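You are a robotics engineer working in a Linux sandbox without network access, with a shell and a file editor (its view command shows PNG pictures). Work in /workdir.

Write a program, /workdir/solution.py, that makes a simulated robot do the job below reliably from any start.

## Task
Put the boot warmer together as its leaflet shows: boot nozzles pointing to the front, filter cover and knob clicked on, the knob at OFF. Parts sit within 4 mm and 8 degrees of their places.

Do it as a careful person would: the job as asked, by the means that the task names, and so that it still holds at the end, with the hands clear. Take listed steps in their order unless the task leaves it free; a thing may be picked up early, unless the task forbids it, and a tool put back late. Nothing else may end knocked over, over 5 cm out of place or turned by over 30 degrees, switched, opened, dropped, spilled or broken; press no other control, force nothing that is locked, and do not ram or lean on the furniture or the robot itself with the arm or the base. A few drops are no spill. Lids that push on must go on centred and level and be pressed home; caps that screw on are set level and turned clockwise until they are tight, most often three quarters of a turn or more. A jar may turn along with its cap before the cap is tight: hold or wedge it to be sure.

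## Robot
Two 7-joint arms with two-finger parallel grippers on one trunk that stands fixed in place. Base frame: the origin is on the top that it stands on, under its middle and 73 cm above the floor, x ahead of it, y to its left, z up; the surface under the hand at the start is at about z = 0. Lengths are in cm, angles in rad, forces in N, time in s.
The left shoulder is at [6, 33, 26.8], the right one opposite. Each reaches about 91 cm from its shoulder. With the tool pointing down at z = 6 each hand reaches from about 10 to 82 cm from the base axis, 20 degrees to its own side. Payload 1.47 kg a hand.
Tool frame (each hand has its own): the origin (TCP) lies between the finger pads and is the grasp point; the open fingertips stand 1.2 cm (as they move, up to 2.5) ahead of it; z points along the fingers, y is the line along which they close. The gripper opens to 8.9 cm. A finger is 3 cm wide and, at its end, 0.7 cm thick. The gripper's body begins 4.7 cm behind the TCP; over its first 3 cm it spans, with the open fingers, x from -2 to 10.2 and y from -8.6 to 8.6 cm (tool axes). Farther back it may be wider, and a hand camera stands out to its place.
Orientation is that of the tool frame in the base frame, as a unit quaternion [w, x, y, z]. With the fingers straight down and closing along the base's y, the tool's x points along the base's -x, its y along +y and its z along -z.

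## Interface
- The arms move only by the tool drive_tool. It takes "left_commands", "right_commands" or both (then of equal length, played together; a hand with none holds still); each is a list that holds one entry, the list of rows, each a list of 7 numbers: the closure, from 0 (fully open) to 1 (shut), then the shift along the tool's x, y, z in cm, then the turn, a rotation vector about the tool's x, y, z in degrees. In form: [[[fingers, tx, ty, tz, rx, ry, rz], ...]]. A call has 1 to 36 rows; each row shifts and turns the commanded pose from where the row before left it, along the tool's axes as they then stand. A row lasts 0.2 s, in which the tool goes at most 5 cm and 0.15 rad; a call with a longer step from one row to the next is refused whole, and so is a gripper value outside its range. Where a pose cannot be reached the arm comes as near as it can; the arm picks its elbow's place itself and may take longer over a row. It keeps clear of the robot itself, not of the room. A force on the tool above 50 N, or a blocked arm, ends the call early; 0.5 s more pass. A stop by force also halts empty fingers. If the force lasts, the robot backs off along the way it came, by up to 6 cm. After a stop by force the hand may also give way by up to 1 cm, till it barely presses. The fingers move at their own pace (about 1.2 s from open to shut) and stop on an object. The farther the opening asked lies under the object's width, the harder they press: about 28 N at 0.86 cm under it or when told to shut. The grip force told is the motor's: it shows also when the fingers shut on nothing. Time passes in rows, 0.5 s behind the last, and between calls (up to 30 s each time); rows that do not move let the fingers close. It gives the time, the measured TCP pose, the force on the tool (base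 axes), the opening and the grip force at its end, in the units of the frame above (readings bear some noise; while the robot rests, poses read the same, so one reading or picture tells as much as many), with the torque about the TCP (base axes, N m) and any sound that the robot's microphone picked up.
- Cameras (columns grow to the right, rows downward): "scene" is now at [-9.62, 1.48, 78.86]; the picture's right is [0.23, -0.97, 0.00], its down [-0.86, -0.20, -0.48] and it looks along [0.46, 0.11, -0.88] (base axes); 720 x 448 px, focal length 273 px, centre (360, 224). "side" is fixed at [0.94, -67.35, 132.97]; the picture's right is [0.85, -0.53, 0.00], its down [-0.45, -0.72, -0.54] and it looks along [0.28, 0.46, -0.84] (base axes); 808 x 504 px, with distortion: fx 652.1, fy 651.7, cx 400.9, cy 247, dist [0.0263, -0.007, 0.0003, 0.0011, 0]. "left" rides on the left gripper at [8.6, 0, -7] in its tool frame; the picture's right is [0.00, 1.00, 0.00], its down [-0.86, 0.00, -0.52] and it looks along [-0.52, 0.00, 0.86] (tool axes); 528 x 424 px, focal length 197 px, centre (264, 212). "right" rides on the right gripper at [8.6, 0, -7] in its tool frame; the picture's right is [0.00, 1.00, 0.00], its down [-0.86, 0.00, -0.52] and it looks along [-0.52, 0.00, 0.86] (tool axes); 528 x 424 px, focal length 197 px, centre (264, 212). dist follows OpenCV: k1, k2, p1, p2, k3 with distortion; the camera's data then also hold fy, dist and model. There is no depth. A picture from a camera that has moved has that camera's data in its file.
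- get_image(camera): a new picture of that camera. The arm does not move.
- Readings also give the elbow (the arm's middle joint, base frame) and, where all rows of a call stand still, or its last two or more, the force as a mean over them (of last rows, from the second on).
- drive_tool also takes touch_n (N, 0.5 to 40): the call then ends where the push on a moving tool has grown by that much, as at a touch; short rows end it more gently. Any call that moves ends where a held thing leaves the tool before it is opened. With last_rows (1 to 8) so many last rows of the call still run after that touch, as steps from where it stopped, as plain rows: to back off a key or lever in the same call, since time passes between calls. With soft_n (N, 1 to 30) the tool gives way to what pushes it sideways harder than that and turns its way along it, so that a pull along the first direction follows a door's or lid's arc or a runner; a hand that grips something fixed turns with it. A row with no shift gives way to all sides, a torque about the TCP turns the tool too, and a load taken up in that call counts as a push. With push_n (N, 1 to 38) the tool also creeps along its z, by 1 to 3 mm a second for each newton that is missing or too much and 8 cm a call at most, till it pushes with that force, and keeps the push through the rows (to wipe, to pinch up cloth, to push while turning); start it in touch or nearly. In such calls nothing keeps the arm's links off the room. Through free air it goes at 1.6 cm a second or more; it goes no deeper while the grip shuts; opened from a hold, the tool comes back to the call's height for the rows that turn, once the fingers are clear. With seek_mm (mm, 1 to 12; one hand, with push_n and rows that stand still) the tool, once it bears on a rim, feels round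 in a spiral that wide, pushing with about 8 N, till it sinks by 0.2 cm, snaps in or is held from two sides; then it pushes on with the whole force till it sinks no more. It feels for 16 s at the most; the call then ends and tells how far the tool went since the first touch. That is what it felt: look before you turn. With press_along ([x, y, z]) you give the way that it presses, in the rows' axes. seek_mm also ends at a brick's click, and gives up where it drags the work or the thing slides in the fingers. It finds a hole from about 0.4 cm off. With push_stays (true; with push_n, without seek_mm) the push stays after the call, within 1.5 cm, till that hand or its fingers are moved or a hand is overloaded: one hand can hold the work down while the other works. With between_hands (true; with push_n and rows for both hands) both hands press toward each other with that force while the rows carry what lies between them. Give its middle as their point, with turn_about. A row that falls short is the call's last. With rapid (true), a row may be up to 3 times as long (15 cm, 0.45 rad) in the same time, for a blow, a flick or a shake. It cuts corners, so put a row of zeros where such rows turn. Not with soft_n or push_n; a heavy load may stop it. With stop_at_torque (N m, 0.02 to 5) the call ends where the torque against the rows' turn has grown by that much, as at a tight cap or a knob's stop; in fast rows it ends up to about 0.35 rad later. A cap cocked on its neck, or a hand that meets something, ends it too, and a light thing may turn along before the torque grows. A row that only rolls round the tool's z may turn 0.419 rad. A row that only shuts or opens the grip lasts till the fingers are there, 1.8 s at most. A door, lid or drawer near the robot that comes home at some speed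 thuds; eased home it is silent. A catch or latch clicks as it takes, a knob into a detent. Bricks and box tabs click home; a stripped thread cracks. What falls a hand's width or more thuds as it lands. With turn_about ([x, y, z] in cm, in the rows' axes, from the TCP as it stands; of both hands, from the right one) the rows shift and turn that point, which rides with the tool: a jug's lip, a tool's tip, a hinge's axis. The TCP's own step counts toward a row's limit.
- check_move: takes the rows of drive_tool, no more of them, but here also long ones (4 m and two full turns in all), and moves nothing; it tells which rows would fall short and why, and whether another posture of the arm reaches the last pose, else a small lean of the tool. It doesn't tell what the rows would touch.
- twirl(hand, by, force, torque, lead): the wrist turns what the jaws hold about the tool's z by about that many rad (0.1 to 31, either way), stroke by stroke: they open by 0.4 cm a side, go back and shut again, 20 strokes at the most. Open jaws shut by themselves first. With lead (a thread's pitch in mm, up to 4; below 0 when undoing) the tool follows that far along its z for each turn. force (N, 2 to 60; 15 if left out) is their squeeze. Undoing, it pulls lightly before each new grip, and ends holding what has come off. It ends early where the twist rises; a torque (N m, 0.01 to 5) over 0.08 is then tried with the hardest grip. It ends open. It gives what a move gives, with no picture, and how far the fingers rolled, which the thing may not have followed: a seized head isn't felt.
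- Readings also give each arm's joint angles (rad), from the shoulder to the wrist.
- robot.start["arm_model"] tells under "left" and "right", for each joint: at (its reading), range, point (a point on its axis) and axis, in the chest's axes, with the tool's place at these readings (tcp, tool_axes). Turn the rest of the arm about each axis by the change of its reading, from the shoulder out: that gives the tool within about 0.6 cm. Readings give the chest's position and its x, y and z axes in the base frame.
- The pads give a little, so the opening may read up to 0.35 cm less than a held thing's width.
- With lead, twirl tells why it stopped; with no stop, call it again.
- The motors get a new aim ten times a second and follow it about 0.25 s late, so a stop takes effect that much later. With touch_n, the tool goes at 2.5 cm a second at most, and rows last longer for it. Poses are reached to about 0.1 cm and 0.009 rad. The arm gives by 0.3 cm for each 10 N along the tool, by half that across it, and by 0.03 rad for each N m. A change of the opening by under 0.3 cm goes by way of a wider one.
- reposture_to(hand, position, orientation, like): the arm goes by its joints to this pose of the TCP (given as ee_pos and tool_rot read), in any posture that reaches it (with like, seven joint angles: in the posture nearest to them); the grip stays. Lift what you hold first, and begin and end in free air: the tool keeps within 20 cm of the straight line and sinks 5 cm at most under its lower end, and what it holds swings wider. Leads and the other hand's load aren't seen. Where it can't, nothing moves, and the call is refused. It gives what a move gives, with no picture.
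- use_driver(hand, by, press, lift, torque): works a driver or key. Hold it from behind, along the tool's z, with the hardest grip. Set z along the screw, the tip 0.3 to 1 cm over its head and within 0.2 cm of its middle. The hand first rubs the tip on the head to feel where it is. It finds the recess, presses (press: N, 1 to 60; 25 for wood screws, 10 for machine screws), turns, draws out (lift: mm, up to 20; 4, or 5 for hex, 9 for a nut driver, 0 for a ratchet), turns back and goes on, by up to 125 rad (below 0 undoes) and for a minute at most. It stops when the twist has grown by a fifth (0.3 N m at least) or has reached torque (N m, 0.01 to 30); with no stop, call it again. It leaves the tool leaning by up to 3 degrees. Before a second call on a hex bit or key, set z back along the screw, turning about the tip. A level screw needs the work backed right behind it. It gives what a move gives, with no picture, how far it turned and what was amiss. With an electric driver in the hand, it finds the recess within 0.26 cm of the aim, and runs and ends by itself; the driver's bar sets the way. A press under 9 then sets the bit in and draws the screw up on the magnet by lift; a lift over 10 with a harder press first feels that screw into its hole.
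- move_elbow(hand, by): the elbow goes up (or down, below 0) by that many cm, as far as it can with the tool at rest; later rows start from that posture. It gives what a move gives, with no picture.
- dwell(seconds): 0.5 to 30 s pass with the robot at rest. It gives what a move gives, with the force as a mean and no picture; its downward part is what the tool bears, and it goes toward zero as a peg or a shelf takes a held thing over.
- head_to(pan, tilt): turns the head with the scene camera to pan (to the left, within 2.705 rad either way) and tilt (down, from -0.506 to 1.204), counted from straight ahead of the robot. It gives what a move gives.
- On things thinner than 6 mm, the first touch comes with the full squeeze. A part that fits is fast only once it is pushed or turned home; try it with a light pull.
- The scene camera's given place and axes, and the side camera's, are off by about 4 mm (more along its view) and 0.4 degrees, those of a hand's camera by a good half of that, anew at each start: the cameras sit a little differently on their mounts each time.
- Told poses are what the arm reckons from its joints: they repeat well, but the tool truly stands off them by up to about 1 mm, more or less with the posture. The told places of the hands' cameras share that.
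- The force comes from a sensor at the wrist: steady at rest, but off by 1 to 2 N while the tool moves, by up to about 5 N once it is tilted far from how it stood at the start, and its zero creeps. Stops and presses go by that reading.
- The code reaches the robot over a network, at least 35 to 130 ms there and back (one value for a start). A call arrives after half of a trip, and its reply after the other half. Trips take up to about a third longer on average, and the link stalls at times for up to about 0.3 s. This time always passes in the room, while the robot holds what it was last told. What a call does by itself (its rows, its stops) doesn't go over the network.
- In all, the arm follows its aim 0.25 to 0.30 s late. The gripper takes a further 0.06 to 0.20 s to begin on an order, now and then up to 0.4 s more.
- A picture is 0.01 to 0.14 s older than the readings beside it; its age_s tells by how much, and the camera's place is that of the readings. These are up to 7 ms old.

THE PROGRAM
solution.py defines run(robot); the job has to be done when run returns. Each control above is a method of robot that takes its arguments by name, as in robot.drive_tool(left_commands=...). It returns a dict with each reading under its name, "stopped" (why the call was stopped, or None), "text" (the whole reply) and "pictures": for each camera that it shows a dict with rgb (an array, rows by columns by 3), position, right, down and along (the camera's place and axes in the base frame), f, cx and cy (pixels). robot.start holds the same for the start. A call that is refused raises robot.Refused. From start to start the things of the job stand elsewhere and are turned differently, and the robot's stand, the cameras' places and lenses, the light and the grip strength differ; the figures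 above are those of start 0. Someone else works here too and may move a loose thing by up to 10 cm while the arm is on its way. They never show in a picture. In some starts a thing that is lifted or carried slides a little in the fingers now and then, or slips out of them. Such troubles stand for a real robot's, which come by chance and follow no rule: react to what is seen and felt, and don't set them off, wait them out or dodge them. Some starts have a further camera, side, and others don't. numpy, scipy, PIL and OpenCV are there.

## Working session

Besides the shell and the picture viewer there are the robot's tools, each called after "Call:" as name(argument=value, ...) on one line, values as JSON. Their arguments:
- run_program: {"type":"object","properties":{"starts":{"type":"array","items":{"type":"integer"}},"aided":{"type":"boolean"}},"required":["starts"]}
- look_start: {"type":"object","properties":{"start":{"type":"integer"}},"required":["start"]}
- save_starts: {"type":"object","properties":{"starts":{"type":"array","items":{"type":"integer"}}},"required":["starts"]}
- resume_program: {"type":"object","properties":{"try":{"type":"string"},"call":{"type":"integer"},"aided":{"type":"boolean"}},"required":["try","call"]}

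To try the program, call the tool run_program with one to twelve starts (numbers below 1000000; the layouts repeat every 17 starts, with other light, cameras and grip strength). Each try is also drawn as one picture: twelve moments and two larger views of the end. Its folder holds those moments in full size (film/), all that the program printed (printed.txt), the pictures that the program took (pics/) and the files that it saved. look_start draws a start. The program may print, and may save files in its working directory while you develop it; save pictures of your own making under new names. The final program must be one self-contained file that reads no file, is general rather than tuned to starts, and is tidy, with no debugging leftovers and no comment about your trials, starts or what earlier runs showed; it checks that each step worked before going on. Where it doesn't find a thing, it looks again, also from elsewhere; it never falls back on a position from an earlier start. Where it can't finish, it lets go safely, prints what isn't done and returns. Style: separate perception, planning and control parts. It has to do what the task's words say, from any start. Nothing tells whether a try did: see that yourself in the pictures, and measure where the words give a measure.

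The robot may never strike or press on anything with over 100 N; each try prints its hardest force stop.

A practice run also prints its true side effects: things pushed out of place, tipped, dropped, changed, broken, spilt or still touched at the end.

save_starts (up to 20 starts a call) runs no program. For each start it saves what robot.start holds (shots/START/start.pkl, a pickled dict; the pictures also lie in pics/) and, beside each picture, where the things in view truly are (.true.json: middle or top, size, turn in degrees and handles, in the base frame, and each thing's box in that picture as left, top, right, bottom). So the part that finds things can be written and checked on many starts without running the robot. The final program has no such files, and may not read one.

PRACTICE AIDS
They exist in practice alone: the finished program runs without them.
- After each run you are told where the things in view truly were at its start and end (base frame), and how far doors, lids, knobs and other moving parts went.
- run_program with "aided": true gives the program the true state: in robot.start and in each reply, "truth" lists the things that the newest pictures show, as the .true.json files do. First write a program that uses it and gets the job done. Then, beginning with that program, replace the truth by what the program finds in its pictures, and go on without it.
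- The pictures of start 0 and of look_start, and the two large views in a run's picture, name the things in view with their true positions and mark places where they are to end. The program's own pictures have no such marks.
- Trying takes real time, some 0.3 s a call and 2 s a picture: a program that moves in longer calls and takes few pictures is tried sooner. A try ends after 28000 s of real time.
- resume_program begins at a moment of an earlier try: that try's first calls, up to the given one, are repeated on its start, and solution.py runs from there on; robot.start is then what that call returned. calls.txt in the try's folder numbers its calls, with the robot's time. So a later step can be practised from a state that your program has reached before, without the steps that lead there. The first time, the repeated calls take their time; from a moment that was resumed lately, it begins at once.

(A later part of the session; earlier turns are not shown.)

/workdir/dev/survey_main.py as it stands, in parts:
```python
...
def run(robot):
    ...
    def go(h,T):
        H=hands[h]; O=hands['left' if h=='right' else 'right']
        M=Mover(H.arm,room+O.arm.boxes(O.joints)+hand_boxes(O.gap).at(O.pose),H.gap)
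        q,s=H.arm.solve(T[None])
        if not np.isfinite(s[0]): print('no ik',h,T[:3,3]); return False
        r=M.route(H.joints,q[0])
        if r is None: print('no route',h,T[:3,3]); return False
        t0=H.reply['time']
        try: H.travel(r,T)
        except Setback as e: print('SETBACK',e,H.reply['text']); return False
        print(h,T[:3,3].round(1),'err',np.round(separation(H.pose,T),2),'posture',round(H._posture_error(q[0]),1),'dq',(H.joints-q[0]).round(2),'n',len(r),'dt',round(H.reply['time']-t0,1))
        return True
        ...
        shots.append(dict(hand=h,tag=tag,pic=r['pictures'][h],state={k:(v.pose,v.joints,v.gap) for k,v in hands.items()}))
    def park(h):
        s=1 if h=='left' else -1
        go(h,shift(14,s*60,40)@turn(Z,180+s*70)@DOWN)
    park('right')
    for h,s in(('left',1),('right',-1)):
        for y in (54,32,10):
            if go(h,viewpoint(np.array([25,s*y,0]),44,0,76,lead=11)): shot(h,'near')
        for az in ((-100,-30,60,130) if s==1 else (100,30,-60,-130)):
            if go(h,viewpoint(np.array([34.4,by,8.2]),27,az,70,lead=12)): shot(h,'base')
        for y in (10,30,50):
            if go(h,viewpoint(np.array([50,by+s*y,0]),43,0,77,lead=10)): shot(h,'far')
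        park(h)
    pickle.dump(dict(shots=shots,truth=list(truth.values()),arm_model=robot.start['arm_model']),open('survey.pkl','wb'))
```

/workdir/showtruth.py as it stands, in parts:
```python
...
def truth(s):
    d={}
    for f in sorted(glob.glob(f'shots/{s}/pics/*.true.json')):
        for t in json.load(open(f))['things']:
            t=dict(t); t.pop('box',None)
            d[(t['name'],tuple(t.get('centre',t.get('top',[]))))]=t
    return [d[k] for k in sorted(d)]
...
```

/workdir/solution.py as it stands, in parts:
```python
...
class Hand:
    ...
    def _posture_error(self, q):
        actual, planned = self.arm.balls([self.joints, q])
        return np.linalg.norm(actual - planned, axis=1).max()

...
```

Call:
run_program(starts=[0,9,12], aided=true)

```text
start 0: the program ran to its end; ended at 79 s after 47 calls; force stops 0; side effects: none; picture: runs/007_start0/film.png
truly, at the start (base frame, cm): boot tube middle [35.2, 55.4, 2.1], turned 162.0 degrees; boot tube middle [46.5, -18.3, 6.6], turned 61.0 degrees; boot tube middle [52.1, 31.8, 6.6], turned -54.0 degrees; boot tube middle [46.8, -32.4, 6.6], turned -164.0 degrees; boot nozzle middle [38.0, 41.0, 4.7], turned -90.0 degrees; glove tube middle [34.1, 28.6, 6.0], turned 112.0 degrees; glove paddle middle [32.8, 21.3, 6.0], turned -61.0 degrees; boot nozzle middle [38.0, -37.0, 4.7], turned -90.0 degrees; glove tube middle [57.8, -22.5, 4.8], turned 78.0 degrees; glove paddle middle [64.7, -36.8, 1.3], turned -103.0 degrees; air filter middle [27.4, 36.5, 3.7], turned -90.0 degrees; drip trough middle [22.5, -26.5, 2.4], turned -34.0 degrees; filter cover middle [27.4, 25.0, 2.3], turned -90.0 degrees; timer knob middle [26.7, -39.2, 2.2], turned -65.0 degrees;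 boot warmer base middle [34.4, 2.0, 5.3], turned -90.0 degrees; boot warmer board middle [37.9, 2.0, 1.4], turned -90.0 degrees
truly, at the end (base frame, cm): boot tube middle [35.2, 55.4, 2.1], turned 162.0 degrees; boot tube middle [46.5, -18.3, 6.6], turned 61.0 degrees; boot tube middle [52.1, 31.8, 6.6], turned -54.0 degrees; boot tube middle [46.8, -32.4, 6.6], turned -164.0 degrees; boot nozzle middle [38.0, 41.0, 4.7], turned -90.0 degrees; glove tube middle [34.1, 28.6, 6.0], turned 112.0 degrees; glove paddle middle [32.8, 21.3, 6.0], turned -61.0 degrees; boot nozzle middle [38.0, -37.0, 4.7], turned -90.0 degrees; glove tube middle [57.8, -22.5, 4.8], turned 78.0 degrees; glove paddle middle [64.7, -36.8, 1.3], turned -103.0 degrees; air filter middle [27.4, 36.5, 3.7], turned -90.0 degrees; drip trough middle [22.5, -26.5, 2.4], turned -34.0 degrees; filter cover middle [27.4, 25.0, 2.3], turned -90.0 degrees; timer knob middle [26.7, -39.2, 2.2], turned -65.0 degrees; ball holder middle [10.9, -68.0, 1.3], turned -90.0 degrees; dryer ball middle [28.2, -61.1, 2.6], turned -176.0 degrees
right [ 14. -60.  40.] err [0.1 0.2] posture 0.8 dq [-0.05  0.    0.03 -0.    0.02 -0.   -0.02] n 1 dt 9.4
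left [26.7 54.  36.2] err [0.04 0.12] posture 0.0 dq [-0. -0.  0.  0. -0.  0. -0.] n 1 dt 16.8
left [26.7 32.  36.2] err [0.07 0.18] posture 0.1 dq [-0.  0.  0.  0. -0. -0. -0.] n 1 dt 3.7
left [26.7 10.  36.2] err [0.05 0.25] posture 0.6 dq [-0.04 -0.    0.02  0.    0.01 -0.   -0.02] n 1 dt 3.6
left [34.4  2.3 27.8] err [0.09 0.5 ] posture 0.3 dq [ 0.09  0.   -0.08 -0.   -0.02  0.    0.02] n 1 dt 3.7
left [34.2  2.1 27.8] err [0.05 0.38] posture 0.2 dq [ 0.06 -0.   -0.06  0.   -0.   -0.    0.  ] n 1 dt 2.9
left [34.3  1.8 27.8] err [0.03 0.45] posture 0.3 dq [ 0.04  0.   -0.04 -0.   -0.    0.    0.01] n 1 dt 3.4
no ik left [34.56453642  1.80391313 27.83671295]
left [50.7 12.  35.4] err [0.07 0.27] posture 0.7 dq [ 0.21  0.   -0.23 -0.    0.02  0.   -0.02] n 1 dt 2.9
left [50.7 32.  35.4] err [0.09 0.28] posture 0.7 dq [ 0.4  -0.01 -0.38  0.   -0.03 -0.    0.02] n 1 dt 2.1
left [50.7 52.  35.4] err [0.09 0.47] posture 1.5 dq [ 0.55  0.02 -0.59 -0.01  0.05  0.01 -0.04] n 1 dt 2.1
left [14. 60. 40.] err [0.04 0.12] posture 0.7 dq [ 0.04  0.   -0.03 -0.   -0.02 -0.    0.02] n 1 dt 5.0
right [ 26.7 -54.   36.2] err [0.04 0.34] posture 2.5 dq [-0.15 -0.    0.11 -0.    0.05  0.   -0.06] n 1 dt 39.6
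right [ 26.7 -32.   36.2] err [0.07 0.16] posture 0.1 dq [-0.  0.  0.  0.  0. -0. -0.] n 1 dt 4.0
right [ 26.7 -10.   36.2] err [0.05 0.27] posture 0.6 dq [-0.04  0.    0.02 -0.    0.01  0.   -0.02] n 1 dt 3.6
right [34.4  1.7 27.8] err [0.04 0.33] posture 0.1 dq [ 0.02  0.   -0.02 -0.   -0.   -0.    0.01] n 1 dt 3.7
right [34.2  1.9 27.8] err [0.05 0.32] posture 0.1 dq [ 0.03  0.   -0.03 -0.01 -0.    0.01  0.  ] n 1 dt 2.9
right [34.3  2.2 27.8] err [0.03 0.11] posture 0.1 dq [-0.02  0.    0.02  0.   -0.    0.    0.  ] n 1 dt 3.4
no ik right [34.56453642  2.19608687 27.83671295]
right [50.7 -8.  35.4] err [0.07 0.42] posture 1.1 dq [ 0.23  0.01 -0.26 -0.    0.05  0.   -0.04] n 1 dt 2.7
right [ 50.7 -28.   35.4] err [0.09 0.18] posture 0.7 dq [ 0.41 -0.01 -0.39  0.   -0.02 -0.    0.02] n 1 dt 2.1
right [ 50.7 -48.   35.4] err [0.11 0.43] posture 0.4 dq [ 0.59  0.   -0.6   0.    0.01  0.   -0.01] n 1 dt 2.1
right [ 14. -60.  40.] err [0.04 0.23] posture 0.7 dq [-0.04 -0.    0.03  0.    0.02 -0.   -0.02] n 1 dt 5.1

start 9: the program crashed; ended at 0 s after 0 calls; force stops 0; side effects: none; picture: runs/007_start9/film.png
truly, at the start (base frame, cm): boot tube middle [56.3, 39.5, 5.4], turned -92.0 degrees; boot tube middle [58.1, -15.2, 5.4], turned -162.0 degrees; boot tube middle [50.2, 14.6, 6.6], turned -3.0 degrees; boot tube middle [11.6, -24.2, 2.1], turned -93.0 degrees; boot nozzle middle [38.0, 51.0, 4.7], turned -90.0 degrees; glove tube middle [33.5, 43.1, 6.0], turned -179.0 degrees; glove paddle middle [36.1, 58.5, 4.8], turned 21.0 degrees; glove tube middle [33.7, -15.5, 6.0], turned 167.0 degrees; glove paddle middle [49.8, -6.7, 6.0], turned -178.0 degrees; air filter middle [27.4, 46.5, 3.7], turned -90.0 degrees; drip trough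 middle [16.6, -12.0, 2.0], turned 144.0 degrees; filter cover middle [27.4, 35.0, 2.3], turned -90.0 degrees; timer knob middle [26.7, -29.2, 2.2], turned -65.0 degrees; dryer ball middle [36.0, -55.2, 2.6], turned -35.0 degrees
truly, at the end (base frame, cm): boot tube middle [56.3, 39.5, 5.4], turned -92.0 degrees; boot tube middle [58.1, -15.2, 5.4], turned -162.0 degrees; boot tube middle [50.2, 14.6, 6.6], turned -3.0 degrees; boot tube middle [11.6, -24.2, 2.1], turned -93.0 degrees; boot nozzle middle [38.0, 51.0, 4.7], turned -90.0 degrees; glove tube middle [33.5, 43.1, 6.0], turned -179.0 degrees; glove paddle middle [36.1, 58.5, 4.8], turned 21.0 degrees; glove tube middle [33.7, -15.5, 6.0], turned 167.0 degrees; glove paddle middle [49.8, -6.7, 6.0], turned -178.0 degrees; air filter middle [27.4, 46.5, 3.7], turned -90.0 degrees; drip trough middle [16.6, -12.0, 2.0], turned 144.0 degrees; filter cover middle [27.4, 35.0, 2.3], turned -90.0 degrees; timer knob middle [26.7, -29.2, 2.2], turned -65.0 degrees; dryer ball middle [36.0, -55.2, 2.6], turned -35.0 degrees
Traceback (most recent call last):
  File "solution.py", line 701, in run
    by=[t['centre'][1] for t in truth.values() if t['name'] in('boot warmer board','boot warmer base')][0]
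       ~~~~~~~~~~~~~~~~~~~~~~~~~~~~~~~~~~~~~~~~~~~~~~~~~~~~~~~~~~~~~~~~~~~~~~~~~~~~~~~~~~~~~~~~~~~~~~~~^^^
IndexError: list index out of range

start 12: the program ran to its end; ended at 99 s after 53 calls; force stops 0; side effects: none; picture: runs/007_start12/film.png
truly, at the start (base frame, cm): boot tube middle [49.5, 20.8, 6.6], turned 31.0 degrees; boot tube middle [47.2, -61.7, 6.6], turned 170.0 degrees; boot tube middle [10.6, -6.2, 2.1], turned 112.0 degrees; boot tube middle [50.5, -29.7, 6.6], turned 97.0 degrees; boot nozzle middle [38.0, 21.0, 4.7], turned -90.0 degrees; glove tube middle [22.0, 21.0, 6.0], turned 170.0 degrees; glove paddle middle [34.3, 6.0, 6.0], turned -168.0 degrees; boot nozzle middle [38.0, -57.0, 4.7], turned -90.0 degrees; glove tube middle [33.3, -37.0, 6.0], turned -67.0 degrees; glove paddle middle [16.8, -27.8, 4.8], turned -89.0 degrees; air filter middle [27.4, 16.5, 3.7], turned -90.0 degrees; drip trough middle [17.6, -50.9, 2.1], turned 15.0 degrees; filter cover middle [27.4, 5.0, 2.3], turned -90.0 degrees; timer knob middle [26.7, -59.2, 2.2], turned -65.0 degrees; boot warmer base middle [34.4, -18.0, 5.3], turned -90.0 degrees; boot warmer board middle [37.9, -18.0, 1.4], turned -90.0 degrees
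truly, at the end (base frame, cm): boot tube middle [49.5, 20.8, 6.6], turned 31.0 degrees; boot tube middle [47.2, -61.7, 6.6], turned 170.0 degrees; boot tube middle [10.6, -6.2, 2.1], turned 112.0 degrees; boot tube middle [50.5, -29.7, 6.6], turned 97.0 degrees; boot nozzle middle [38.0, 21.0, 4.7], turned -90.0 degrees; glove tube middle [22.0, 21.0, 6.0], turned 170.0 degrees; glove paddle middle [34.3, 6.0, 6.0], turned -168.0 degrees; boot nozzle middle [38.0, -57.0, 4.7], turned -90.0 degrees; glove tube middle [33.3, -37.0, 6.0], turned -67.0 degrees; glove paddle middle [16.8, -27.8, 4.8], turned -89.0 degrees; air filter middle [27.4, 16.5, 3.7], turned -90.0 degrees; drip trough middle [17.6, -50.9, 2.1], turned 15.0 degrees; filter cover middle [27.4, 5.0, 2.3], turned -90.0 degrees; timer knob middle [26.7, -59.2, 2.2], turned -65.0 degrees
4. -60.  40.] err [0.03 0.12] posture 0.8 dq [ 0.04 -0.   -0.03  0.   -0.02 -0.    0.02] n 1 dt 9.4
left [26.7 54.  36.2] err [0.05 0.09] posture 5.0 dq [ 0.31 -0.01 -0.21 -0.01 -0.11  0.02  0.14] n 1 dt 15.0
left [26.7 32.  36.2] err [0.02 0.26] posture 0.1 dq [-0. -0. -0.  0.  0. -0. -0.] n 1 dt 3.3
left [26.7 10.  36.2] err [0.03 0.21] posture 0.5 dq [-0.03 -0.    0.02  0.    0.01 -0.   -0.01] n 1 dt 3.5
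left [ 34.4 -17.7  27.8] err [0.13 0.31] posture 1.7 dq [-0.12  0.01  0.18 -0.   -0.08  0.01  0.04] n 1 dt 3.7
left [ 34.2 -17.9  27.8] err [0.04 0.41] posture 0.3 dq [-0.02 -0.    0.04  0.01 -0.02 -0.01  0.01] n 1 dt 2.9
left [ 34.3 -18.2  27.8] err [0.09 0.38] posture 1.5 dq [ 0.16  0.01 -0.2  -0.01  0.07  0.01 -0.04] n 1 dt 3.4
left [ 34.6 -18.2  27.8] err [0.09 0.43] posture 2.6 dq [-0.33  0.02  0.38  0.   -0.11  0.    0.07] n 1 dt 9.4
left [50.7 -8.  35.4] err [0.11 0.51] posture 2.4 dq [ 0.14  0.   -0.27  0.01  0.15  0.   -0.06] n 1 dt 7.1
left [50.7 12.  35.4] err [0.14 0.55] posture 0.9 dq [ 0.3   0.   -0.34  0.01  0.04 -0.   -0.03] n 1 dt 2.1
left [50.7 32.  35.4] err [0.07 0.28] posture 1.0 dq [ 0.5  -0.01 -0.48  0.   -0.03 -0.    0.03] n 1 dt 2.1
left [14. 60. 40.] err [0.07 0.26] posture 0.7 dq [ 0.04  0.   -0.03 -0.   -0.01 -0.    0.02] n 1 dt 5.6
right [ 26.7 -54.   36.2] err [0.09 0.26] posture 1.0 dq [-0.07  0.    0.04 -0.    0.02 -0.   -0.02] n 1 dt 52.4
right [ 26.7 -32.   36.2] err [0.04 0.19] posture 0.1 dq [-0.  0.  0.  0.  0.  0. -0.] n 1 dt 4.4
right [ 26.7 -10.   36.2] err [0.05 0.27] posture 0.5 dq [-0.03  0.    0.03 -0.    0.01  0.   -0.01] n 1 dt 3.6
right [ 34.4 -18.3  27.8] err [0.06 0.18] posture 0.1 dq [-0.01 -0.    0.01  0.    0.   -0.   -0.  ] n 1 dt 5.0
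right [ 34.2 -18.1  27.8] err [0.07 0.33] posture 1.9 dq [-0.16  0.    0.13 -0.01  0.05  0.01 -0.05] n 1 dt 2.9
right [ 34.3 -17.8  27.8] err [0.04 0.43] posture 5.4 dq [-0.36 -0.03  0.28 -0.01  0.15  0.04 -0.16] n 1 dt 3.2
right [ 34.6 -17.8  27.8] err [0.04 0.28] posture 0.8 dq [-0.05 -0.    0.04  0.    0.03 -0.   -0.03] n 1 dt 4.4
right [ 50.7 -28.   35.4] err [0.12 0.46] posture 0.7 dq [ 0.5   0.   -0.48 -0.01 -0.02  0.01  0.02] n 1 dt 4.5
right [ 50.7 -48.   35.4] err [0.11 0.26] posture 0.5 dq [ 0.67  0.01 -0.68  0.    0.02  0.   -0.01] n 1 dt 2.0
right [ 50.7 -68.   35.4] err [0.03 0.15] posture 0.2 dq [ 0.01  0.01 -0.02 -0.01  0.01  0.   -0.  ] n 1 dt 3.8
right [ 14. -60.  40.] err [0.1  0.23] posture 5.3 dq [ 0.3  -0.02 -0.19  0.   -0.11  0.    0.14] n 1 dt 3.2
```

```bash
cd /workdir; python - <<'E'
p='dev/survey_main.py'; s=open(p).read()
s=s.replace("""    by=[t['centre'][1] for t in truth.values() if t['name'] in('boot warmer board','boot warmer base')][0]
""","""    by=([t['centre'][1] for t in truth.values() if t['name'] in('boot warmer board','boot warmer base')]+[12.0])[0]
""")
s=s.replace("((-100,-30,60,130) if s==1 else (100,30,-60,-130))","((-130,-50,20,90) if s==1 else (130,50,-20,-90))")
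s=s.replace("        print(h,T[:3,3].round(1),'err'","        if H._posture_error(q[0])>3: print(h,T[:3,3].round(1),'err'")
open(p,'w').write(s)
E
cat src/s00*.py src/s10*.py src/s15*.py src/s30*.py src/s40*.py dev/survey_main.py > solution.py
```

```text
(no output)
```

Call:
run_program(starts=[1,2,3,4,5,6,7,8,9,10,11,13], aided=true)

```text
start 1: the program ran to its end; ended at 86 s after 51 calls; force stops 0; side effects: none; picture: runs/008_start1/film.png
truly, at the start (base frame, cm): boot tube middle [49.5, -5.6, 6.6], turned -174.0 degrees; boot tube middle [36.3, -61.4, 2.1], turned -2.0 degrees; boot tube middle [48.5, 13.2, 6.6], turned -26.0 degrees; boot tube middle [48.8, -29.5, 6.6], turned 31.0 degrees; boot nozzle middle [38.0, 31.0, 4.7], turned -90.0 degrees; glove tube middle [36.1, 10.9, 6.0], turned -157.0 degrees; glove paddle middle [29.3, 37.5, 4.8], turned 32.0 degrees; boot nozzle middle [38.0, -47.0, 4.7], turned -90.0 degrees; glove tube middle [18.8, -27.7, 4.8], turned -50.0 degrees; glove paddle middle [49.9, -18.8, 6.0], turned 61.0 degrees; air filter middle [27.4, 26.5, 3.7], turned -90.0 degrees; drip trough middle [21.6, -38.5, 2.4], turned -148.0 degrees; filter cover middle [28.9, 15.1, 2.3], turned -113.0 degrees; timer knob middle [27.8, -51.0, 2.2], turned 120.0 degrees; boot warmer base middle [34.4, -8.0, 5.3], turned -90.0 degrees; boot warmer board middle [37.9, -8.0, 1.4], turned -90.0 degrees
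truly, at the end (base frame, cm): boot tube middle [49.5, -5.6, 6.6], turned -174.0 degrees; boot tube middle [36.3, -61.4, 2.1], turned -2.0 degrees; boot tube middle [48.5, 13.2, 6.6], turned -26.0 degrees; boot tube middle [48.8, -29.5, 6.6], turned 31.0 degrees; boot nozzle middle [38.0, 31.0, 4.7], turned -90.0 degrees; glove tube middle [36.1, 10.9, 6.0], turned -157.0 degrees; glove paddle middle [29.3, 37.5, 4.8], turned 32.0 degrees; boot nozzle middle [38.0, -47.0, 4.7], turned -90.0 degrees; glove tube middle [18.8, -27.7, 4.8], turned -50.0 degrees; glove paddle middle [49.9, -18.8, 6.0], turned 61.0 degrees; air filter middle [27.4, 26.5, 3.7], turned -90.0 degrees; drip trough middle [21.6, -38.5, 2.4], turned -148.0 degrees; filter cover middle [28.9, 15.1, 2.3], turned -113.0 degrees; timer knob middle [27.8, -51.0, 2.2], turned 120.0 degrees; dryer ball middle [28.2, -71.1, 2.6], turned -176.0 degrees; ball holder middle [10.9, -78.0, 1.3], turned -90.0 degrees
right [34.6 -8.2 27.8] err [0.07 0.22] posture 3.2 dq [ 0.33 -0.02 -0.28 -0.   -0.1   0.02  0.09] n 1 dt 4.5
right [ 50.7 -58.   35.4] err [0.08 0.27] posture 3.6 dq [ 0.63  0.04 -0.73  0.    0.13 -0.   -0.1 ] n 1 dt 2.1

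start 2: the program ran to its end; ended at 86 s after 51 calls; force stops 0; side effects: none; picture: runs/008_start2/film.png
truly, at the start (base frame, cm): boot tube middle [57.8, 34.2, 5.4], turned -13.0 degrees; boot tube middle [19.0, -9.0, 5.4], turned -152.0 degrees; boot tube middle [48.6, 23.7, 6.6], turned -70.0 degrees; boot tube middle [38.3, -45.6, 5.4], turned -18.0 degrees; boot nozzle middle [38.0, 41.0, 4.7], turned -90.0 degrees; glove tube middle [50.6, 14.6, 6.0], turned 92.0 degrees; glove paddle middle [17.2, 25.7, 4.8], turned 117.0 degrees; boot nozzle middle [38.0, -37.0, 4.7], turned -90.0 degrees; glove tube middle [19.5, -23.9, 4.8], turned 98.0 degrees; glove paddle middle [44.4, -17.9, 6.0], turned -48.0 degrees; air filter middle [27.4, 36.5, 3.7], turned -90.0 degrees; drip trough middle [26.7, -25.3, 2.4], turned -90.0 degrees; filter cover middle [27.6, 23.4, 2.3], turned -141.0 degrees; timer knob middle [26.7, -39.2, 2.2], turned -65.0 degrees; boot warmer base middle [34.4, 2.0, 5.3], turned -90.0 degrees; boot warmer board middle [37.9, 2.0, 1.4], turned -90.0 degrees
truly, at the end (base frame, cm): boot tube middle [57.8, 34.2, 5.4], turned -13.0 degrees; boot tube middle [19.0, -9.0, 5.4], turned -152.0 degrees; boot tube middle [48.6, 23.7, 6.6], turned -70.0 degrees; boot tube middle [38.3, -45.6, 5.4], turned -18.0 degrees; boot nozzle middle [38.0, 41.0, 4.7], turned -90.0 degrees; glove tube middle [50.6, 14.6, 6.0], turned 92.0 degrees; glove paddle middle [17.2, 25.7, 4.8], turned 117.0 degrees; boot nozzle middle [38.0, -37.0, 4.7], turned -90.0 degrees; glove tube middle [19.5, -23.9, 4.8], turned 98.0 degrees; glove paddle middle [44.4, -17.9, 6.0], turned -48.0 degrees; air filter middle [27.4, 36.5,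 3.7], turned -90.0 degrees; drip trough middle [26.7, -25.3, 2.4], turned -90.0 degrees; filter cover middle [27.6, 23.4, 2.3], turned -141.0 degrees; timer knob middle [26.7, -39.2, 2.2], turned -65.0 degrees; ball holder middle [10.9, -68.0, 1.3], turned -90.0 degrees; dryer ball middle [28.2, -61.1, 2.6], turned -176.0 degrees

start 3: the program ran to its end; ended at 88 s after 51 calls; force stops 0; side effects: none; picture: runs/008_start3/film.png
truly, at the start (base frame, cm): boot tube middle [45.9, 38.2, 6.6], turned -15.0 degrees; boot tube middle [34.4, -20.0, 6.6], turned -79.0 degrees; boot tube middle [62.6, 47.7, 2.1], turned 106.0 degrees; boot tube middle [27.2, -35.9, 5.4], turned 152.0 degrees; boot nozzle middle [38.0, 51.0, 4.7], turned -90.0 degrees; glove tube middle [15.2, 25.5, 1.5], turned -95.0 degrees; glove paddle middle [18.7, 36.5, 4.8], turned 77.0 degrees; boot nozzle middle [38.0, -27.0, 4.7], turned -90.0 degrees; glove tube middle [51.7, -2.9, 6.0], turned 82.0 degrees; glove paddle middle [60.5, -22.9, 1.3], turned -98.0 degrees; air filter middle [27.4, 46.5, 3.7], turned -90.0 degrees; drip trough middle [19.4, -3.8, 1.9], turned -84.0 degrees; filter cover middle [27.4, 35.0, 2.3], turned -90.0 degrees; timer knob middle [25.8, -27.9, 2.2], turned 112.0 degrees; boot warmer base middle [34.4, 12.0, 5.3], turned -90.0 degrees; dryer ball middle [36.0, -55.2, 2.6], turned -35.0 degrees
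truly, at the end (base frame, cm): boot tube middle [45.9, 38.2, 6.6], turned -15.0 degrees; boot tube middle [34.4, -20.0, 6.6], turned -79.0 degrees; boot tube middle [62.6, 47.7, 2.1], turned 106.0 degrees; boot tube middle [27.2, -35.9, 5.4], turned 152.0 degrees; boot nozzle middle [38.0, 51.0, 4.7], turned -90.0 degrees; glove tube middle [15.2, 25.5, 1.5], turned -95.0 degrees; glove paddle middle [18.7, 36.5, 4.8], turned 77.0 degrees; boot nozzle middle [38.0, -27.0, 4.7], turned -90.0 degrees; glove tube middle [51.7, -2.9, 6.0], turned 82.0 degrees; glove paddle middle [60.5, -22.9, 1.3], turned -98.0 degrees; air filter middle [27.4, 46.5, 3.7], turned -90.0 degrees; drip trough middle [19.4, -3.8, 1.9], turned -84.0 degrees; filter cover middle [27.4, 35.0, 2.3], turned -90.0 degrees; timer knob middle [25.8, -27.9, 2.2], turned 112.0 degrees; ball holder middle [10.9, -58.0, 1.3], turned -90.0 degrees; dryer ball middle [28.7, -59.7, 2.6], turned 137.0 degrees
left [34.6 12.2 27.8] err [0.09 0.2 ] posture 5.6 dq [ 0.44 -0.03 -0.37 -0.01 -0.16  0.04  0.15] n 1 dt 4.7
left [50.7 62.  35.4] err [0.08 0.34] posture 5.0 dq [ 0.59  0.07 -0.74 -0.01  0.2   0.01 -0.14] n 1 dt 3.0

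start 4: the program ran to its end; ended at 88 s after 51 calls; force stops 0; side effects: none; picture: runs/008_start4/film.png
truly, at the start (base frame, cm): boot tube middle [35.2, 30.1, 6.6], turned -61.0 degrees; boot tube middle [48.1, -14.6, 6.6], turned -81.0 degrees; boot tube middle [48.9, 14.3, 6.6], turned 131.0 degrees; boot tube middle [31.6, -23.5, 6.6], turned -23.0 degrees; boot nozzle middle [38.0, 41.0, 4.7], turned -90.0 degrees; glove tube middle [21.9, 39.9, 6.0], turned -123.0 degrees; glove paddle middle [18.1, 16.7, 4.8], turned -54.0 degrees; boot nozzle middle [38.0, -37.0, 4.7], turned -90.0 degrees; glove tube middle [46.7, -33.4, 6.0], turned -117.0 degrees; glove paddle middle [53.2, -25.4, 6.0], turned -120.0 degrees; air filter middle [27.4, 36.5, 3.7], turned -90.0 degrees; drip trough middle [18.0, -23.1, 2.1], turned 163.0 degrees; filter cover middle [27.5, 20.5, 2.3], turned -178.0 degrees; timer knob middle [29.6, -39.4, 2.2], turned -117.0 degrees; boot warmer base middle [34.4, 2.0, 5.3], turned -90.0 degrees; boot warmer board middle [37.9, 2.0, 1.4], turned -90.0 degrees
truly, at the end (base frame, cm): boot tube middle [35.2, 30.1, 6.6], turned -61.0 degrees; boot tube middle [48.1, -14.6, 6.6], turned -81.0 degrees; boot tube middle [48.9, 14.3, 6.6], turned 131.0 degrees; boot tube middle [31.6, -23.5, 6.6], turned -23.0 degrees; boot nozzle middle [38.0, 41.0, 4.7], turned -90.0 degrees; glove tube middle [21.9, 39.9, 6.0], turned -123.0 degrees; glove paddle middle [18.1, 16.7, 4.8], turned -54.0 degrees; boot nozzle middle [38.0, -37.0, 4.7], turned -90.0 degrees; glove tube middle [46.7, -33.4, 6.0], turned -117.0 degrees; glove paddle middle [53.2, -25.4, 6.0], turned -120.0 degrees; air filter middle [27.4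, 36.5, 3.7], turned -90.0 degrees; drip trough middle [18.0, -23.1, 2.1], turned 163.0 degrees; filter cover middle [27.5, 20.5, 2.3], turned -178.0 degrees; timer knob middle [29.6, -39.4, 2.2], turned -117.0 degrees; ball holder middle [10.9, -68.0, 1.3], turned -90.0 degrees; dryer ball middle [28.2, -61.1, 2.6], turned -176.0 degrees

start 5: the program ran to its end; ended at 89 s after 51 calls; force stops 0; side effects: none; picture: runs/008_start5/film.png
truly, at the start (base frame, cm): boot tube middle [50.1, 32.0, 6.6], turned 72.0 degrees; boot tube middle [48.7, -20.4, 6.6], turned 29.0 degrees; boot tube middle [49.5, 2.9, 6.6], turned -157.0 degrees; boot tube middle [57.0, -34.1, 5.4], turned -93.0 degrees; boot nozzle middle [38.0, 31.0, 4.7], turned -90.0 degrees; glove tube middle [17.5, 9.8, 4.8], turned 59.0 degrees; glove paddle middle [19.3, 2.6, 4.8], turned -52.0 degrees; boot nozzle middle [38.0, -47.0, 4.7], turned -90.0 degrees; glove tube middle [16.7, -24.9, 4.8], turned -146.0 degrees; glove paddle middle [18.2, -44.7, 4.8], turned 89.0 degrees; air filter middle [29.0, 24.7, 3.7], turned -136.0 degrees; drip trough middle [25.3, -34.1, 2.4], turned -171.0 degrees; filter cover middle [28.6, 12.7, 2.3], turned 114.0 degrees; timer knob middle [26.7, -49.2, 2.2], turned -65.0 degrees; boot warmer base middle [34.4, -8.0, 5.3], turned -90.0 degrees; boot warmer board middle [37.9, -8.0, 1.4], turned -90.0 degrees
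truly, at the end (base frame, cm): boot tube middle [50.1, 32.0, 6.6], turned 72.0 degrees; boot tube middle [48.7, -20.4, 6.6], turned 29.0 degrees; boot tube middle [49.5, 2.9, 6.6], turned -157.0 degrees; boot tube middle [57.0, -34.1, 5.4], turned -93.0 degrees; boot nozzle middle [38.0, 31.0, 4.7], turned -90.0 degrees; glove tube middle [17.5, 9.8, 4.8], turned 59.0 degrees; glove paddle middle [19.3, 2.6, 4.8], turned -52.0 degrees; boot nozzle middle [38.0, -47.0, 4.7], turned -90.0 degrees; glove tube middle [16.7, -24.9, 4.8], turned -146.0 degrees; glove paddle middle [18.2, -44.7, 4.8], turned 89.0 degrees; air filter middle [29.0, 24.7, 3.7], turned -136.0 degrees; drip trough middle [25.3, -34.1, 2.4], turned -171.0 degrees; filter cover middle [28.6, 12.7, 2.3], turned 114.0 degrees; timer knob middle [26.7, -49.2, 2.2], turned -65.0 degrees; dryer ball middle [28.2, -71.1, 2.6], turned -176.0 degrees; ball holder middle [10.9, -78.0, 1.3], turned -90.0 degrees
right [34.6 -8.2 27.8] err [0.11 0.37] posture 3.2 dq [ 0.33 -0.02 -0.28 -0.   -0.1   0.02  0.08] n 1 dt 4.6
right [ 50.7 -58.   35.4] err [0.08 0.35] posture 3.7 dq [ 0.63  0.05 -0.73 -0.    0.14  0.   -0.1 ] n 1 dt 2.2

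start 6: the program ran to its end; ended at 87 s after 51 calls; force stops 0; side effects: none; picture: runs/008_start6/film.png
truly, at the start (base frame, cm): boot tube middle [46.3, 31.5, 6.6], turned -126.0 degrees; boot tube middle [49.1, -28.7, 6.6], turned 13.0 degrees; boot tube middle [11.0, 20.7, 2.1], turned -168.0 degrees; boot tube middle [49.5, -36.0, 6.6], turned -149.0 degrees; boot nozzle middle [38.0, 41.0, 4.7], turned -90.0 degrees; glove tube middle [21.5, 33.0, 6.0], turned -116.0 degrees; glove paddle middle [26.0, 52.3, 1.3], turned -3.0 degrees; boot nozzle middle [38.0, -37.0, 4.7], turned -90.0 degrees; glove tube middle [57.4, -33.7, 4.8], turned 119.0 degrees; glove paddle middle [26.3, -19.5, 6.0], turned -124.0 degrees; air filter middle [27.4, 36.5, 3.7], turned -90.0 degrees; drip trough middle [17.1, -18.6, 1.2], turned 90.0 degrees; filter cover middle [27.4, 25.0, 2.3], turned -90.0 degrees; timer knob middle [26.7, -39.2, 2.2], turned -65.0 degrees; boot warmer base middle [34.4, 2.0, 5.3], turned -90.0 degrees; boot warmer board middle [37.9, 2.0, 1.4], turned -90.0 degrees
truly, at the end (base frame, cm): boot tube middle [46.3, 31.5, 6.6], turned -126.0 degrees; boot tube middle [49.1, -28.7, 6.6], turned 13.0 degrees; boot tube middle [11.0, 20.7, 2.1], turned -168.0 degrees; boot tube middle [49.5, -36.0, 6.6], turned -149.0 degrees; boot nozzle middle [38.0, 41.0, 4.7], turned -90.0 degrees; glove tube middle [21.5, 33.0, 6.0], turned -116.0 degrees; glove paddle middle [26.0, 52.3, 1.3], turned -3.0 degrees; boot nozzle middle [38.0, -37.0, 4.7], turned -90.0 degrees; glove tube middle [57.4, -33.7, 4.8], turned 119.0 degrees; glove paddle middle [26.3, -19.5, 6.0], turned -124.0 degrees; air filter middle [27.4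, 36.5, 3.7], turned -90.0 degrees; drip trough middle [17.1, -18.6, 1.2], turned 90.0 degrees; filter cover middle [27.4, 25.0, 2.3], turned -90.0 degrees; timer knob middle [26.7, -39.2, 2.2], turned -65.0 degrees; ball holder middle [10.9, -68.0, 1.3], turned -90.0 degrees; dryer ball middle [28.2, -61.1, 2.6], turned -176.0 degrees

start 7: the program ran to its end; ended at 86 s after 51 calls; force stops 0; side effects: none; picture: runs/008_start7/film.png
truly, at the start (base frame, cm): boot tube middle [47.6, 38.6, 6.6], turned 141.0 degrees; boot tube middle [44.3, -27.8, 6.6], turned -53.0 degrees; boot tube middle [49.8, 16.2, 6.6], turned -114.0 degrees; boot tube middle [52.0, -27.0, 6.6], turned -5.0 degrees; boot nozzle middle [38.0, 41.0, 4.7], turned -90.0 degrees; glove tube middle [57.4, 38.2, 4.8], turned -106.0 degrees; glove paddle middle [48.5, 7.7, 6.0], turned 171.0 degrees; boot nozzle middle [38.0, -37.0, 4.7], turned -90.0 degrees; glove tube middle [26.0, -47.0, 4.8], turned -44.0 degrees; glove paddle middle [52.8, -37.1, 6.0], turned 147.0 degrees; air filter middle [27.4, 36.5, 3.7], turned -90.0 degrees; drip trough middle [22.3, -25.0, 2.4], turned -55.0 degrees; filter cover middle [29.2, 24.5, 2.3], turned -123.0 degrees; timer knob middle [28.9, -41.2, 2.2], turned -94.0 degrees; boot warmer base middle [34.4, 2.0, 5.3], turned -90.0 degrees; boot warmer board middle [37.9, 2.0, 1.4], turned -90.0 degrees
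truly, at the end (base frame, cm): boot tube middle [47.6, 38.6, 6.6], turned 141.0 degrees; boot tube middle [44.3, -27.8, 6.6], turned -53.0 degrees; boot tube middle [49.8, 16.2, 6.6], turned -114.0 degrees; boot tube middle [52.0, -27.0, 6.6], turned -5.0 degrees; boot nozzle middle [38.0, 41.0, 4.7], turned -90.0 degrees; glove tube middle [57.4, 38.2, 4.8], turned -106.0 degrees; glove paddle middle [48.5, 7.7, 6.0], turned 171.0 degrees; boot nozzle middle [38.0, -37.0, 4.7], turned -90.0 degrees; glove tube middle [26.0, -47.0, 4.8], turned -44.0 degrees; glove paddle middle [52.8, -37.1, 6.0], turned 147.0 degrees; air filter middle [27.4, 36.5, 3.7], turned -90.0 degrees; drip trough middle [22.3, -25.0, 2.4], turned -55.0 degrees; filter cover middle [29.2, 24.5, 2.3], turned -123.0 degrees; timer knob middle [28.9, -41.2, 2.2], turned -94.0 degrees; ball holder middle [10.9, -68.0, 1.3], turned -90.0 degrees; dryer ball middle [28.2, -61.1, 2.6], turned -176.0 degrees

start 8: the program ran to its end; ended at 88 s after 51 calls; force stops 0; side effects: none; picture: runs/008_start8/film.png
truly, at the start (base frame, cm): boot tube middle [50.6, 15.1, 6.6], turned -79.0 degrees; boot tube middle [46.0, -31.5, 6.6], turned 38.0 degrees; boot tube middle [34.4, 16.6, 6.6], turned 0.0 degrees; boot tube middle [50.6, -6.6, 6.6], turned -14.0 degrees; boot nozzle middle [38.0, 36.0, 4.7], turned -90.0 degrees; glove tube middle [35.3, 26.7, 6.0], turned 14.0 degrees; glove paddle middle [32.9, 44.4, 4.8], turned -65.0 degrees; boot nozzle middle [38.0, -42.0, 4.7], turned -90.0 degrees; glove tube middle [48.5, -12.7, 6.0], turned -95.0 degrees; glove paddle middle [59.4, -35.0, 1.3], turned 68.0 degrees; air filter middle [26.9, 33.0, 3.7], turned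 83.0 degrees; drip trough middle [23.4, -29.4, 2.4], turned 33.0 degrees; filter cover middle [27.4, 20.0, 2.3], turned -90.0 degrees; timer knob middle [26.7, -44.2, 2.2], turned -65.0 degrees; boot warmer base middle [34.4, -3.0, 5.3], turned -90.0 degrees; boot warmer leaflet middle [64.7, -3.0, 13.3], turned -90.0 degrees
truly, at the end (base frame, cm): boot tube middle [50.6, 15.1, 6.6], turned -79.0 degrees; boot tube middle [46.0, -31.5, 6.6], turned 38.0 degrees; boot tube middle [34.4, 16.6, 6.6], turned 0.0 degrees; boot tube middle [50.6, -6.6, 6.6], turned -14.0 degrees; boot nozzle middle [38.0, 36.0, 4.7], turned -90.0 degrees; glove tube middle [35.3, 26.7, 6.0], turned 14.0 degrees; glove paddle middle [32.9, 44.4, 4.8], turned -65.0 degrees; boot nozzle middle [38.0, -42.0, 4.7], turned -90.0 degrees; glove tube middle [48.5, -12.7, 6.0], turned -95.0 degrees; glove paddle middle [59.4, -35.0, 1.3], turned 68.0 degrees; air filter middle [26.9, 33.0, 3.7], turned 83.0 degrees; drip trough middle [23.4, -29.4, 2.4], turned 33.0 degrees; filter cover middle [27.4, 20.0, 2.3], turned -90.0 degrees; timer knob middle [26.7, -44.2, 2.2], turned -65.0 degrees; dryer ball middle [28.2, -66.1, 2.6], turned -176.0 degrees; ball holder middle [10.9, -73.0, 1.3], turned -90.0 degrees

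start 9: the program ran to its end; ended at 85 s after 51 calls; force stops 0; side effects: none; picture: runs/008_start9/film.png
truly, at the start (base frame, cm): boot tube middle [56.3, 39.5, 5.4], turned -92.0 degrees; boot tube middle [58.1, -15.2, 5.4], turned -162.0 degrees; boot tube middle [50.2, 14.6, 6.6], turned -3.0 degrees; boot tube middle [11.6, -24.2, 2.1], turned -93.0 degrees; boot nozzle middle [38.0, 51.0, 4.7], turned -90.0 degrees; glove tube middle [33.5, 43.1, 6.0], turned -179.0 degrees; glove paddle middle [36.1, 58.5, 4.8], turned 21.0 degrees; glove tube middle [33.7, -15.5, 6.0], turned 167.0 degrees; glove paddle middle [49.8, -6.7, 6.0], turned -178.0 degrees; air filter middle [27.4, 46.5, 3.7], turned -90.0 degrees; drip trough middle [16.6, -12.0, 2.0], turned 144.0 degrees; filter cover middle [27.4, 35.0, 2.3], turned -90.0 degrees; timer knob middle [26.7, -29.2, 2.2], turned -65.0 degrees; dryer ball middle [36.0, -55.2, 2.6], turned -35.0 degrees
truly, at the end (base frame, cm): boot tube middle [56.3, 39.5, 5.4], turned -92.0 degrees; boot tube middle [58.1, -15.2, 5.4], turned -162.0 degrees; boot tube middle [50.2, 14.6, 6.6], turned -3.0 degrees; boot tube middle [11.6, -24.2, 2.1], turned -93.0 degrees; boot nozzle middle [38.0, 51.0, 4.7], turned -90.0 degrees; glove tube middle [33.5, 43.1, 6.0], turned -179.0 degrees; glove paddle middle [36.1, 58.5, 4.8], turned 21.0 degrees; boot nozzle middle [38.0, -27.0, 4.7], turned -90.0 degrees; glove tube middle [33.7, -15.5, 6.0], turned 167.0 degrees; glove paddle middle [49.8, -6.7, 6.0], turned -178.0 degrees; air filter middle [27.4, 46.5, 3.7], turned -90.0 degrees; drip trough middle [16.6, -12.0, 2.0], turned 144.0 degrees; filter cover middle [27.4, 35.0, 2.3],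 turned -90.0 degrees; timer knob middle [26.7, -29.2, 2.2], turned -65.0 degrees; ball holder middle [10.9, -58.0, 1.3], turned -90.0 degrees; dryer ball middle [28.7, -59.7, 2.6], turned 137.0 degrees
right [ 14. -60.  40.] err [0.08 0.12] posture 5.5 dq [-0.32 -0.02  0.2  -0.    0.11  0.01 -0.15] n 1 dt 7.6
left [34.6 12.2 27.8] err [0.07 0.19] posture 5.6 dq [ 0.44 -0.03 -0.37 -0.01 -0.16  0.04  0.15] n 1 dt 4.5
left [50.7 62.  35.4] err [0.2  0.65] posture 5.0 dq [ 0.58  0.07 -0.73 -0.01  0.2   0.01 -0.14] n 1 dt 2.3

start 10: the program ran to its end; ended at 88 s after 51 calls; force stops 0; side effects: none; picture: runs/008_start10/film.png
truly, at the start (base frame, cm): boot tube middle [17.9, 17.8, 5.4], turned 56.0 degrees; boot tube middle [48.0, -51.7, 6.6], turned -129.0 degrees; boot tube middle [44.7, 21.5, 6.6], turned 154.0 degrees; boot tube middle [58.1, -35.6, 5.4], turned -62.0 degrees; boot nozzle middle [38.0, 31.0, 4.7], turned -90.0 degrees; glove tube middle [52.9, 24.8, 6.0], turned -13.0 degrees; glove paddle middle [47.3, 31.3, 6.0], turned -19.0 degrees; boot nozzle middle [38.0, -47.0, 4.7], turned -90.0 degrees; glove tube middle [20.0, -36.7, 4.8], turned -23.0 degrees; glove paddle middle [34.5, -33.2, 6.0], turned 147.0 degrees; air filter middle [27.4, 26.5, 3.7], turned -90.0 degrees; drip trough middle [26.7, -35.3, 2.4], turned -90.0 degrees; filter cover middle [27.4, 15.0, 2.3], turned -90.0 degrees; timer knob middle [26.7, -49.2, 2.2], turned -65.0 degrees; boot warmer base middle [34.4, -8.0, 5.3], turned -90.0 degrees; boot warmer board middle [37.9, -8.0, 1.4], turned -90.0 degrees
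truly, at the end (base frame, cm): boot tube middle [17.9, 17.8, 5.4], turned 56.0 degrees; boot tube middle [48.0, -51.7, 6.6], turned -129.0 degrees; boot tube middle [44.7, 21.5, 6.6], turned 154.0 degrees; boot tube middle [58.1, -35.6, 5.4], turned -62.0 degrees; boot nozzle middle [38.0, 31.0, 4.7], turned -90.0 degrees; glove tube middle [52.9, 24.8, 6.0], turned -13.0 degrees; glove paddle middle [47.3, 31.3, 6.0], turned -19.0 degrees; boot nozzle middle [38.0, -47.0, 4.7], turned -90.0 degrees; glove tube middle [20.0, -36.7, 4.8], turned -23.0 degrees; glove paddle middle [34.5, -33.2, 6.0], turned 147.0 degrees; air filter middle [27.4, 26.5, 3.7], turned -90.0 degrees; drip trough middle [26.7, -35.3, 2.4], turned -90.0 degrees; filter cover middle [27.4, 15.0, 2.3], turned -90.0 degrees; timer knob middle [26.7, -49.2, 2.2], turned -65.0 degrees; dryer ball middle [28.2, -71.1, 2.6], turned -176.0 degrees; ball holder middle [10.9, -78.0, 1.3], turned -90.0 degrees
right [34.6 -8.2 27.8] err [0.04 0.18] posture 3.1 dq [ 0.32 -0.01 -0.28 -0.01 -0.09  0.02  0.09] n 1 dt 4.7
right [ 50.7 -58.   35.4] err [0.21 0.52] posture 4.0 dq [ 0.63  0.06 -0.74 -0.02  0.14  0.01 -0.1 ] n 1 dt 2.1

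start 11: the program ran to its end; ended at 91 s after 51 calls; force stops 0; side effects: none; picture: runs/008_start11/film.png
truly, at the start (base frame, cm): boot tube middle [44.0, 22.3, 6.6], turned -91.0 degrees; boot tube middle [25.3, -24.3, 6.6], turned -163.0 degrees; boot tube middle [53.2, 37.1, 6.6], turned -26.0 degrees; boot tube middle [32.1, -45.3, 5.4], turned 4.0 degrees; boot nozzle middle [38.0, 41.0, 4.7], turned -90.0 degrees; glove tube middle [35.2, 23.8, 6.0], turned -15.0 degrees; glove paddle middle [30.1, 54.5, 1.3], turned -23.0 degrees; boot nozzle middle [38.0, -37.0, 4.7], turned -90.0 degrees; glove tube middle [17.3, -4.2, 4.8], turned -117.0 degrees; glove paddle middle [33.2, -21.3, 6.0], turned -100.0 degrees; air filter middle [27.4, 36.5, 3.7], turned -90.0 degrees; drip trough middle [19.0, -41.1, 2.1], turned -124.0 degrees; filter cover middle [27.4, 25.0, 2.3], turned -90.0 degrees; timer knob middle [29.6, -40.2, 2.2], turned 172.0 degrees; boot warmer leaflet middle [64.9, 1.7, 13.3], turned -90.0 degrees; boot warmer base middle [34.4, 2.0, 5.3], turned -90.0 degrees
truly, at the end (base frame, cm): boot tube middle [44.0, 22.3, 6.6], turned -91.0 degrees; boot tube middle [25.3, -24.3, 6.6], turned -163.0 degrees; boot tube middle [53.2, 37.1, 6.6], turned -26.0 degrees; boot tube middle [32.1, -45.3, 5.4], turned 4.0 degrees; boot nozzle middle [38.0, 41.0, 4.7], turned -90.0 degrees; glove tube middle [35.2, 23.8, 6.0], turned -15.0 degrees; glove paddle middle [30.1, 54.5, 1.3], turned -23.0 degrees; boot nozzle middle [38.0, -37.0, 4.7], turned -90.0 degrees; glove tube middle [17.3, -4.2, 4.8], turned -117.0 degrees; glove paddle middle [33.2, -21.3, 6.0], turned -100.0 degrees; air filter middle [27.4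, 36.5, 3.7], turned -90.0 degrees; drip trough middle [19.0, -41.1, 2.1], turned -124.0 degrees; filter cover middle [27.4, 25.0, 2.3], turned -90.0 degrees; timer knob middle [29.6, -40.2, 2.2], turned 172.0 degrees; ball holder middle [10.9, -68.0, 1.3], turned -90.0 degrees; dryer ball middle [28.2, -61.1, 2.6], turned -176.0 degrees

start 13: the program ran to its end; ended at 87 s after 51 calls; force stops 0; side effects: none; picture: runs/008_start13/film.png
truly, at the start (base frame, cm): boot tube middle [48.4, 26.4, 6.6], turned 170.0 degrees; boot tube middle [49.2, 0.4, 6.6], turned -135.0 degrees; boot tube middle [49.7, 49.7, 6.6], turned 160.0 degrees; boot tube middle [49.3, -14.5, 6.6], turned 167.0 degrees; boot nozzle middle [38.0, 51.0, 4.7], turned -90.0 degrees; glove tube middle [18.4, 32.4, 4.8], turned -11.0 degrees; glove paddle middle [42.7, 43.7, 6.0], turned -94.0 degrees; boot nozzle middle [38.0, -27.0, 4.7], turned -90.0 degrees; glove tube middle [18.8, 11.5, 4.8], turned -132.0 degrees; glove paddle middle [17.0, -1.5, 4.8], turned 11.0 degrees; air filter middle [27.4, 46.5, 3.7], turned -90.0 degrees; drip trough middle [18.7, -18.6, 2.1], turned -162.0 degrees; filter cover middle [27.4, 35.0, 2.3], turned -90.0 degrees; timer knob middle [28.9, -31.1, 2.2], turned 50.0 degrees; boot warmer leaflet middle [64.7, 12.0, 13.3], turned -90.0 degrees; boot warmer base middle [34.4, 12.0, 5.3], turned -90.0 degrees
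truly, at the end (base frame, cm): boot tube middle [48.4, 26.4, 6.6], turned 170.0 degrees; boot tube middle [49.2, 0.4, 6.6], turned -135.0 degrees; boot tube middle [49.7, 49.7, 6.6], turned 160.0 degrees; boot tube middle [49.3, -14.5, 6.6], turned 167.0 degrees; boot nozzle middle [38.0, 51.0, 4.7], turned -90.0 degrees; glove tube middle [18.4, 32.4, 4.8], turned -11.0 degrees; glove paddle middle [42.7, 43.7, 6.0], turned -94.0 degrees; boot nozzle middle [38.0, -27.0, 4.7], turned -90.0 degrees; glove tube middle [18.8, 11.5, 4.8], turned -132.0 degrees; glove paddle middle [17.0, -1.5, 4.8], turned 11.0 degrees; air filter middle [27.4, 46.5, 3.7], turned -90.0 degrees; drip trough middle [18.7, -18.6, 2.1], turned -162.0 degrees; filter cover middle [27.4, 35.0, 2.3], turned -90.0 degrees; timer knob middle [28.9, -31.1, 2.2], turned 50.0 degrees; ball holder middle [10.9, -58.0, 1.3], turned -90.0 degrees; dryer ball middle [28.7, -59.7, 2.6], turned 137.0 degrees
left [34.6 12.2 27.8] err [0.05 0.31] posture 5.6 dq [ 0.44 -0.03 -0.37 -0.01 -0.16  0.05  0.15] n 1 dt 4.5
left [50.7 62.  35.4] err [0.09 0.56] posture 5.0 dq [ 0.58  0.07 -0.73 -0.01  0.19  0.02 -0.13] n 1 dt 2.1
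```

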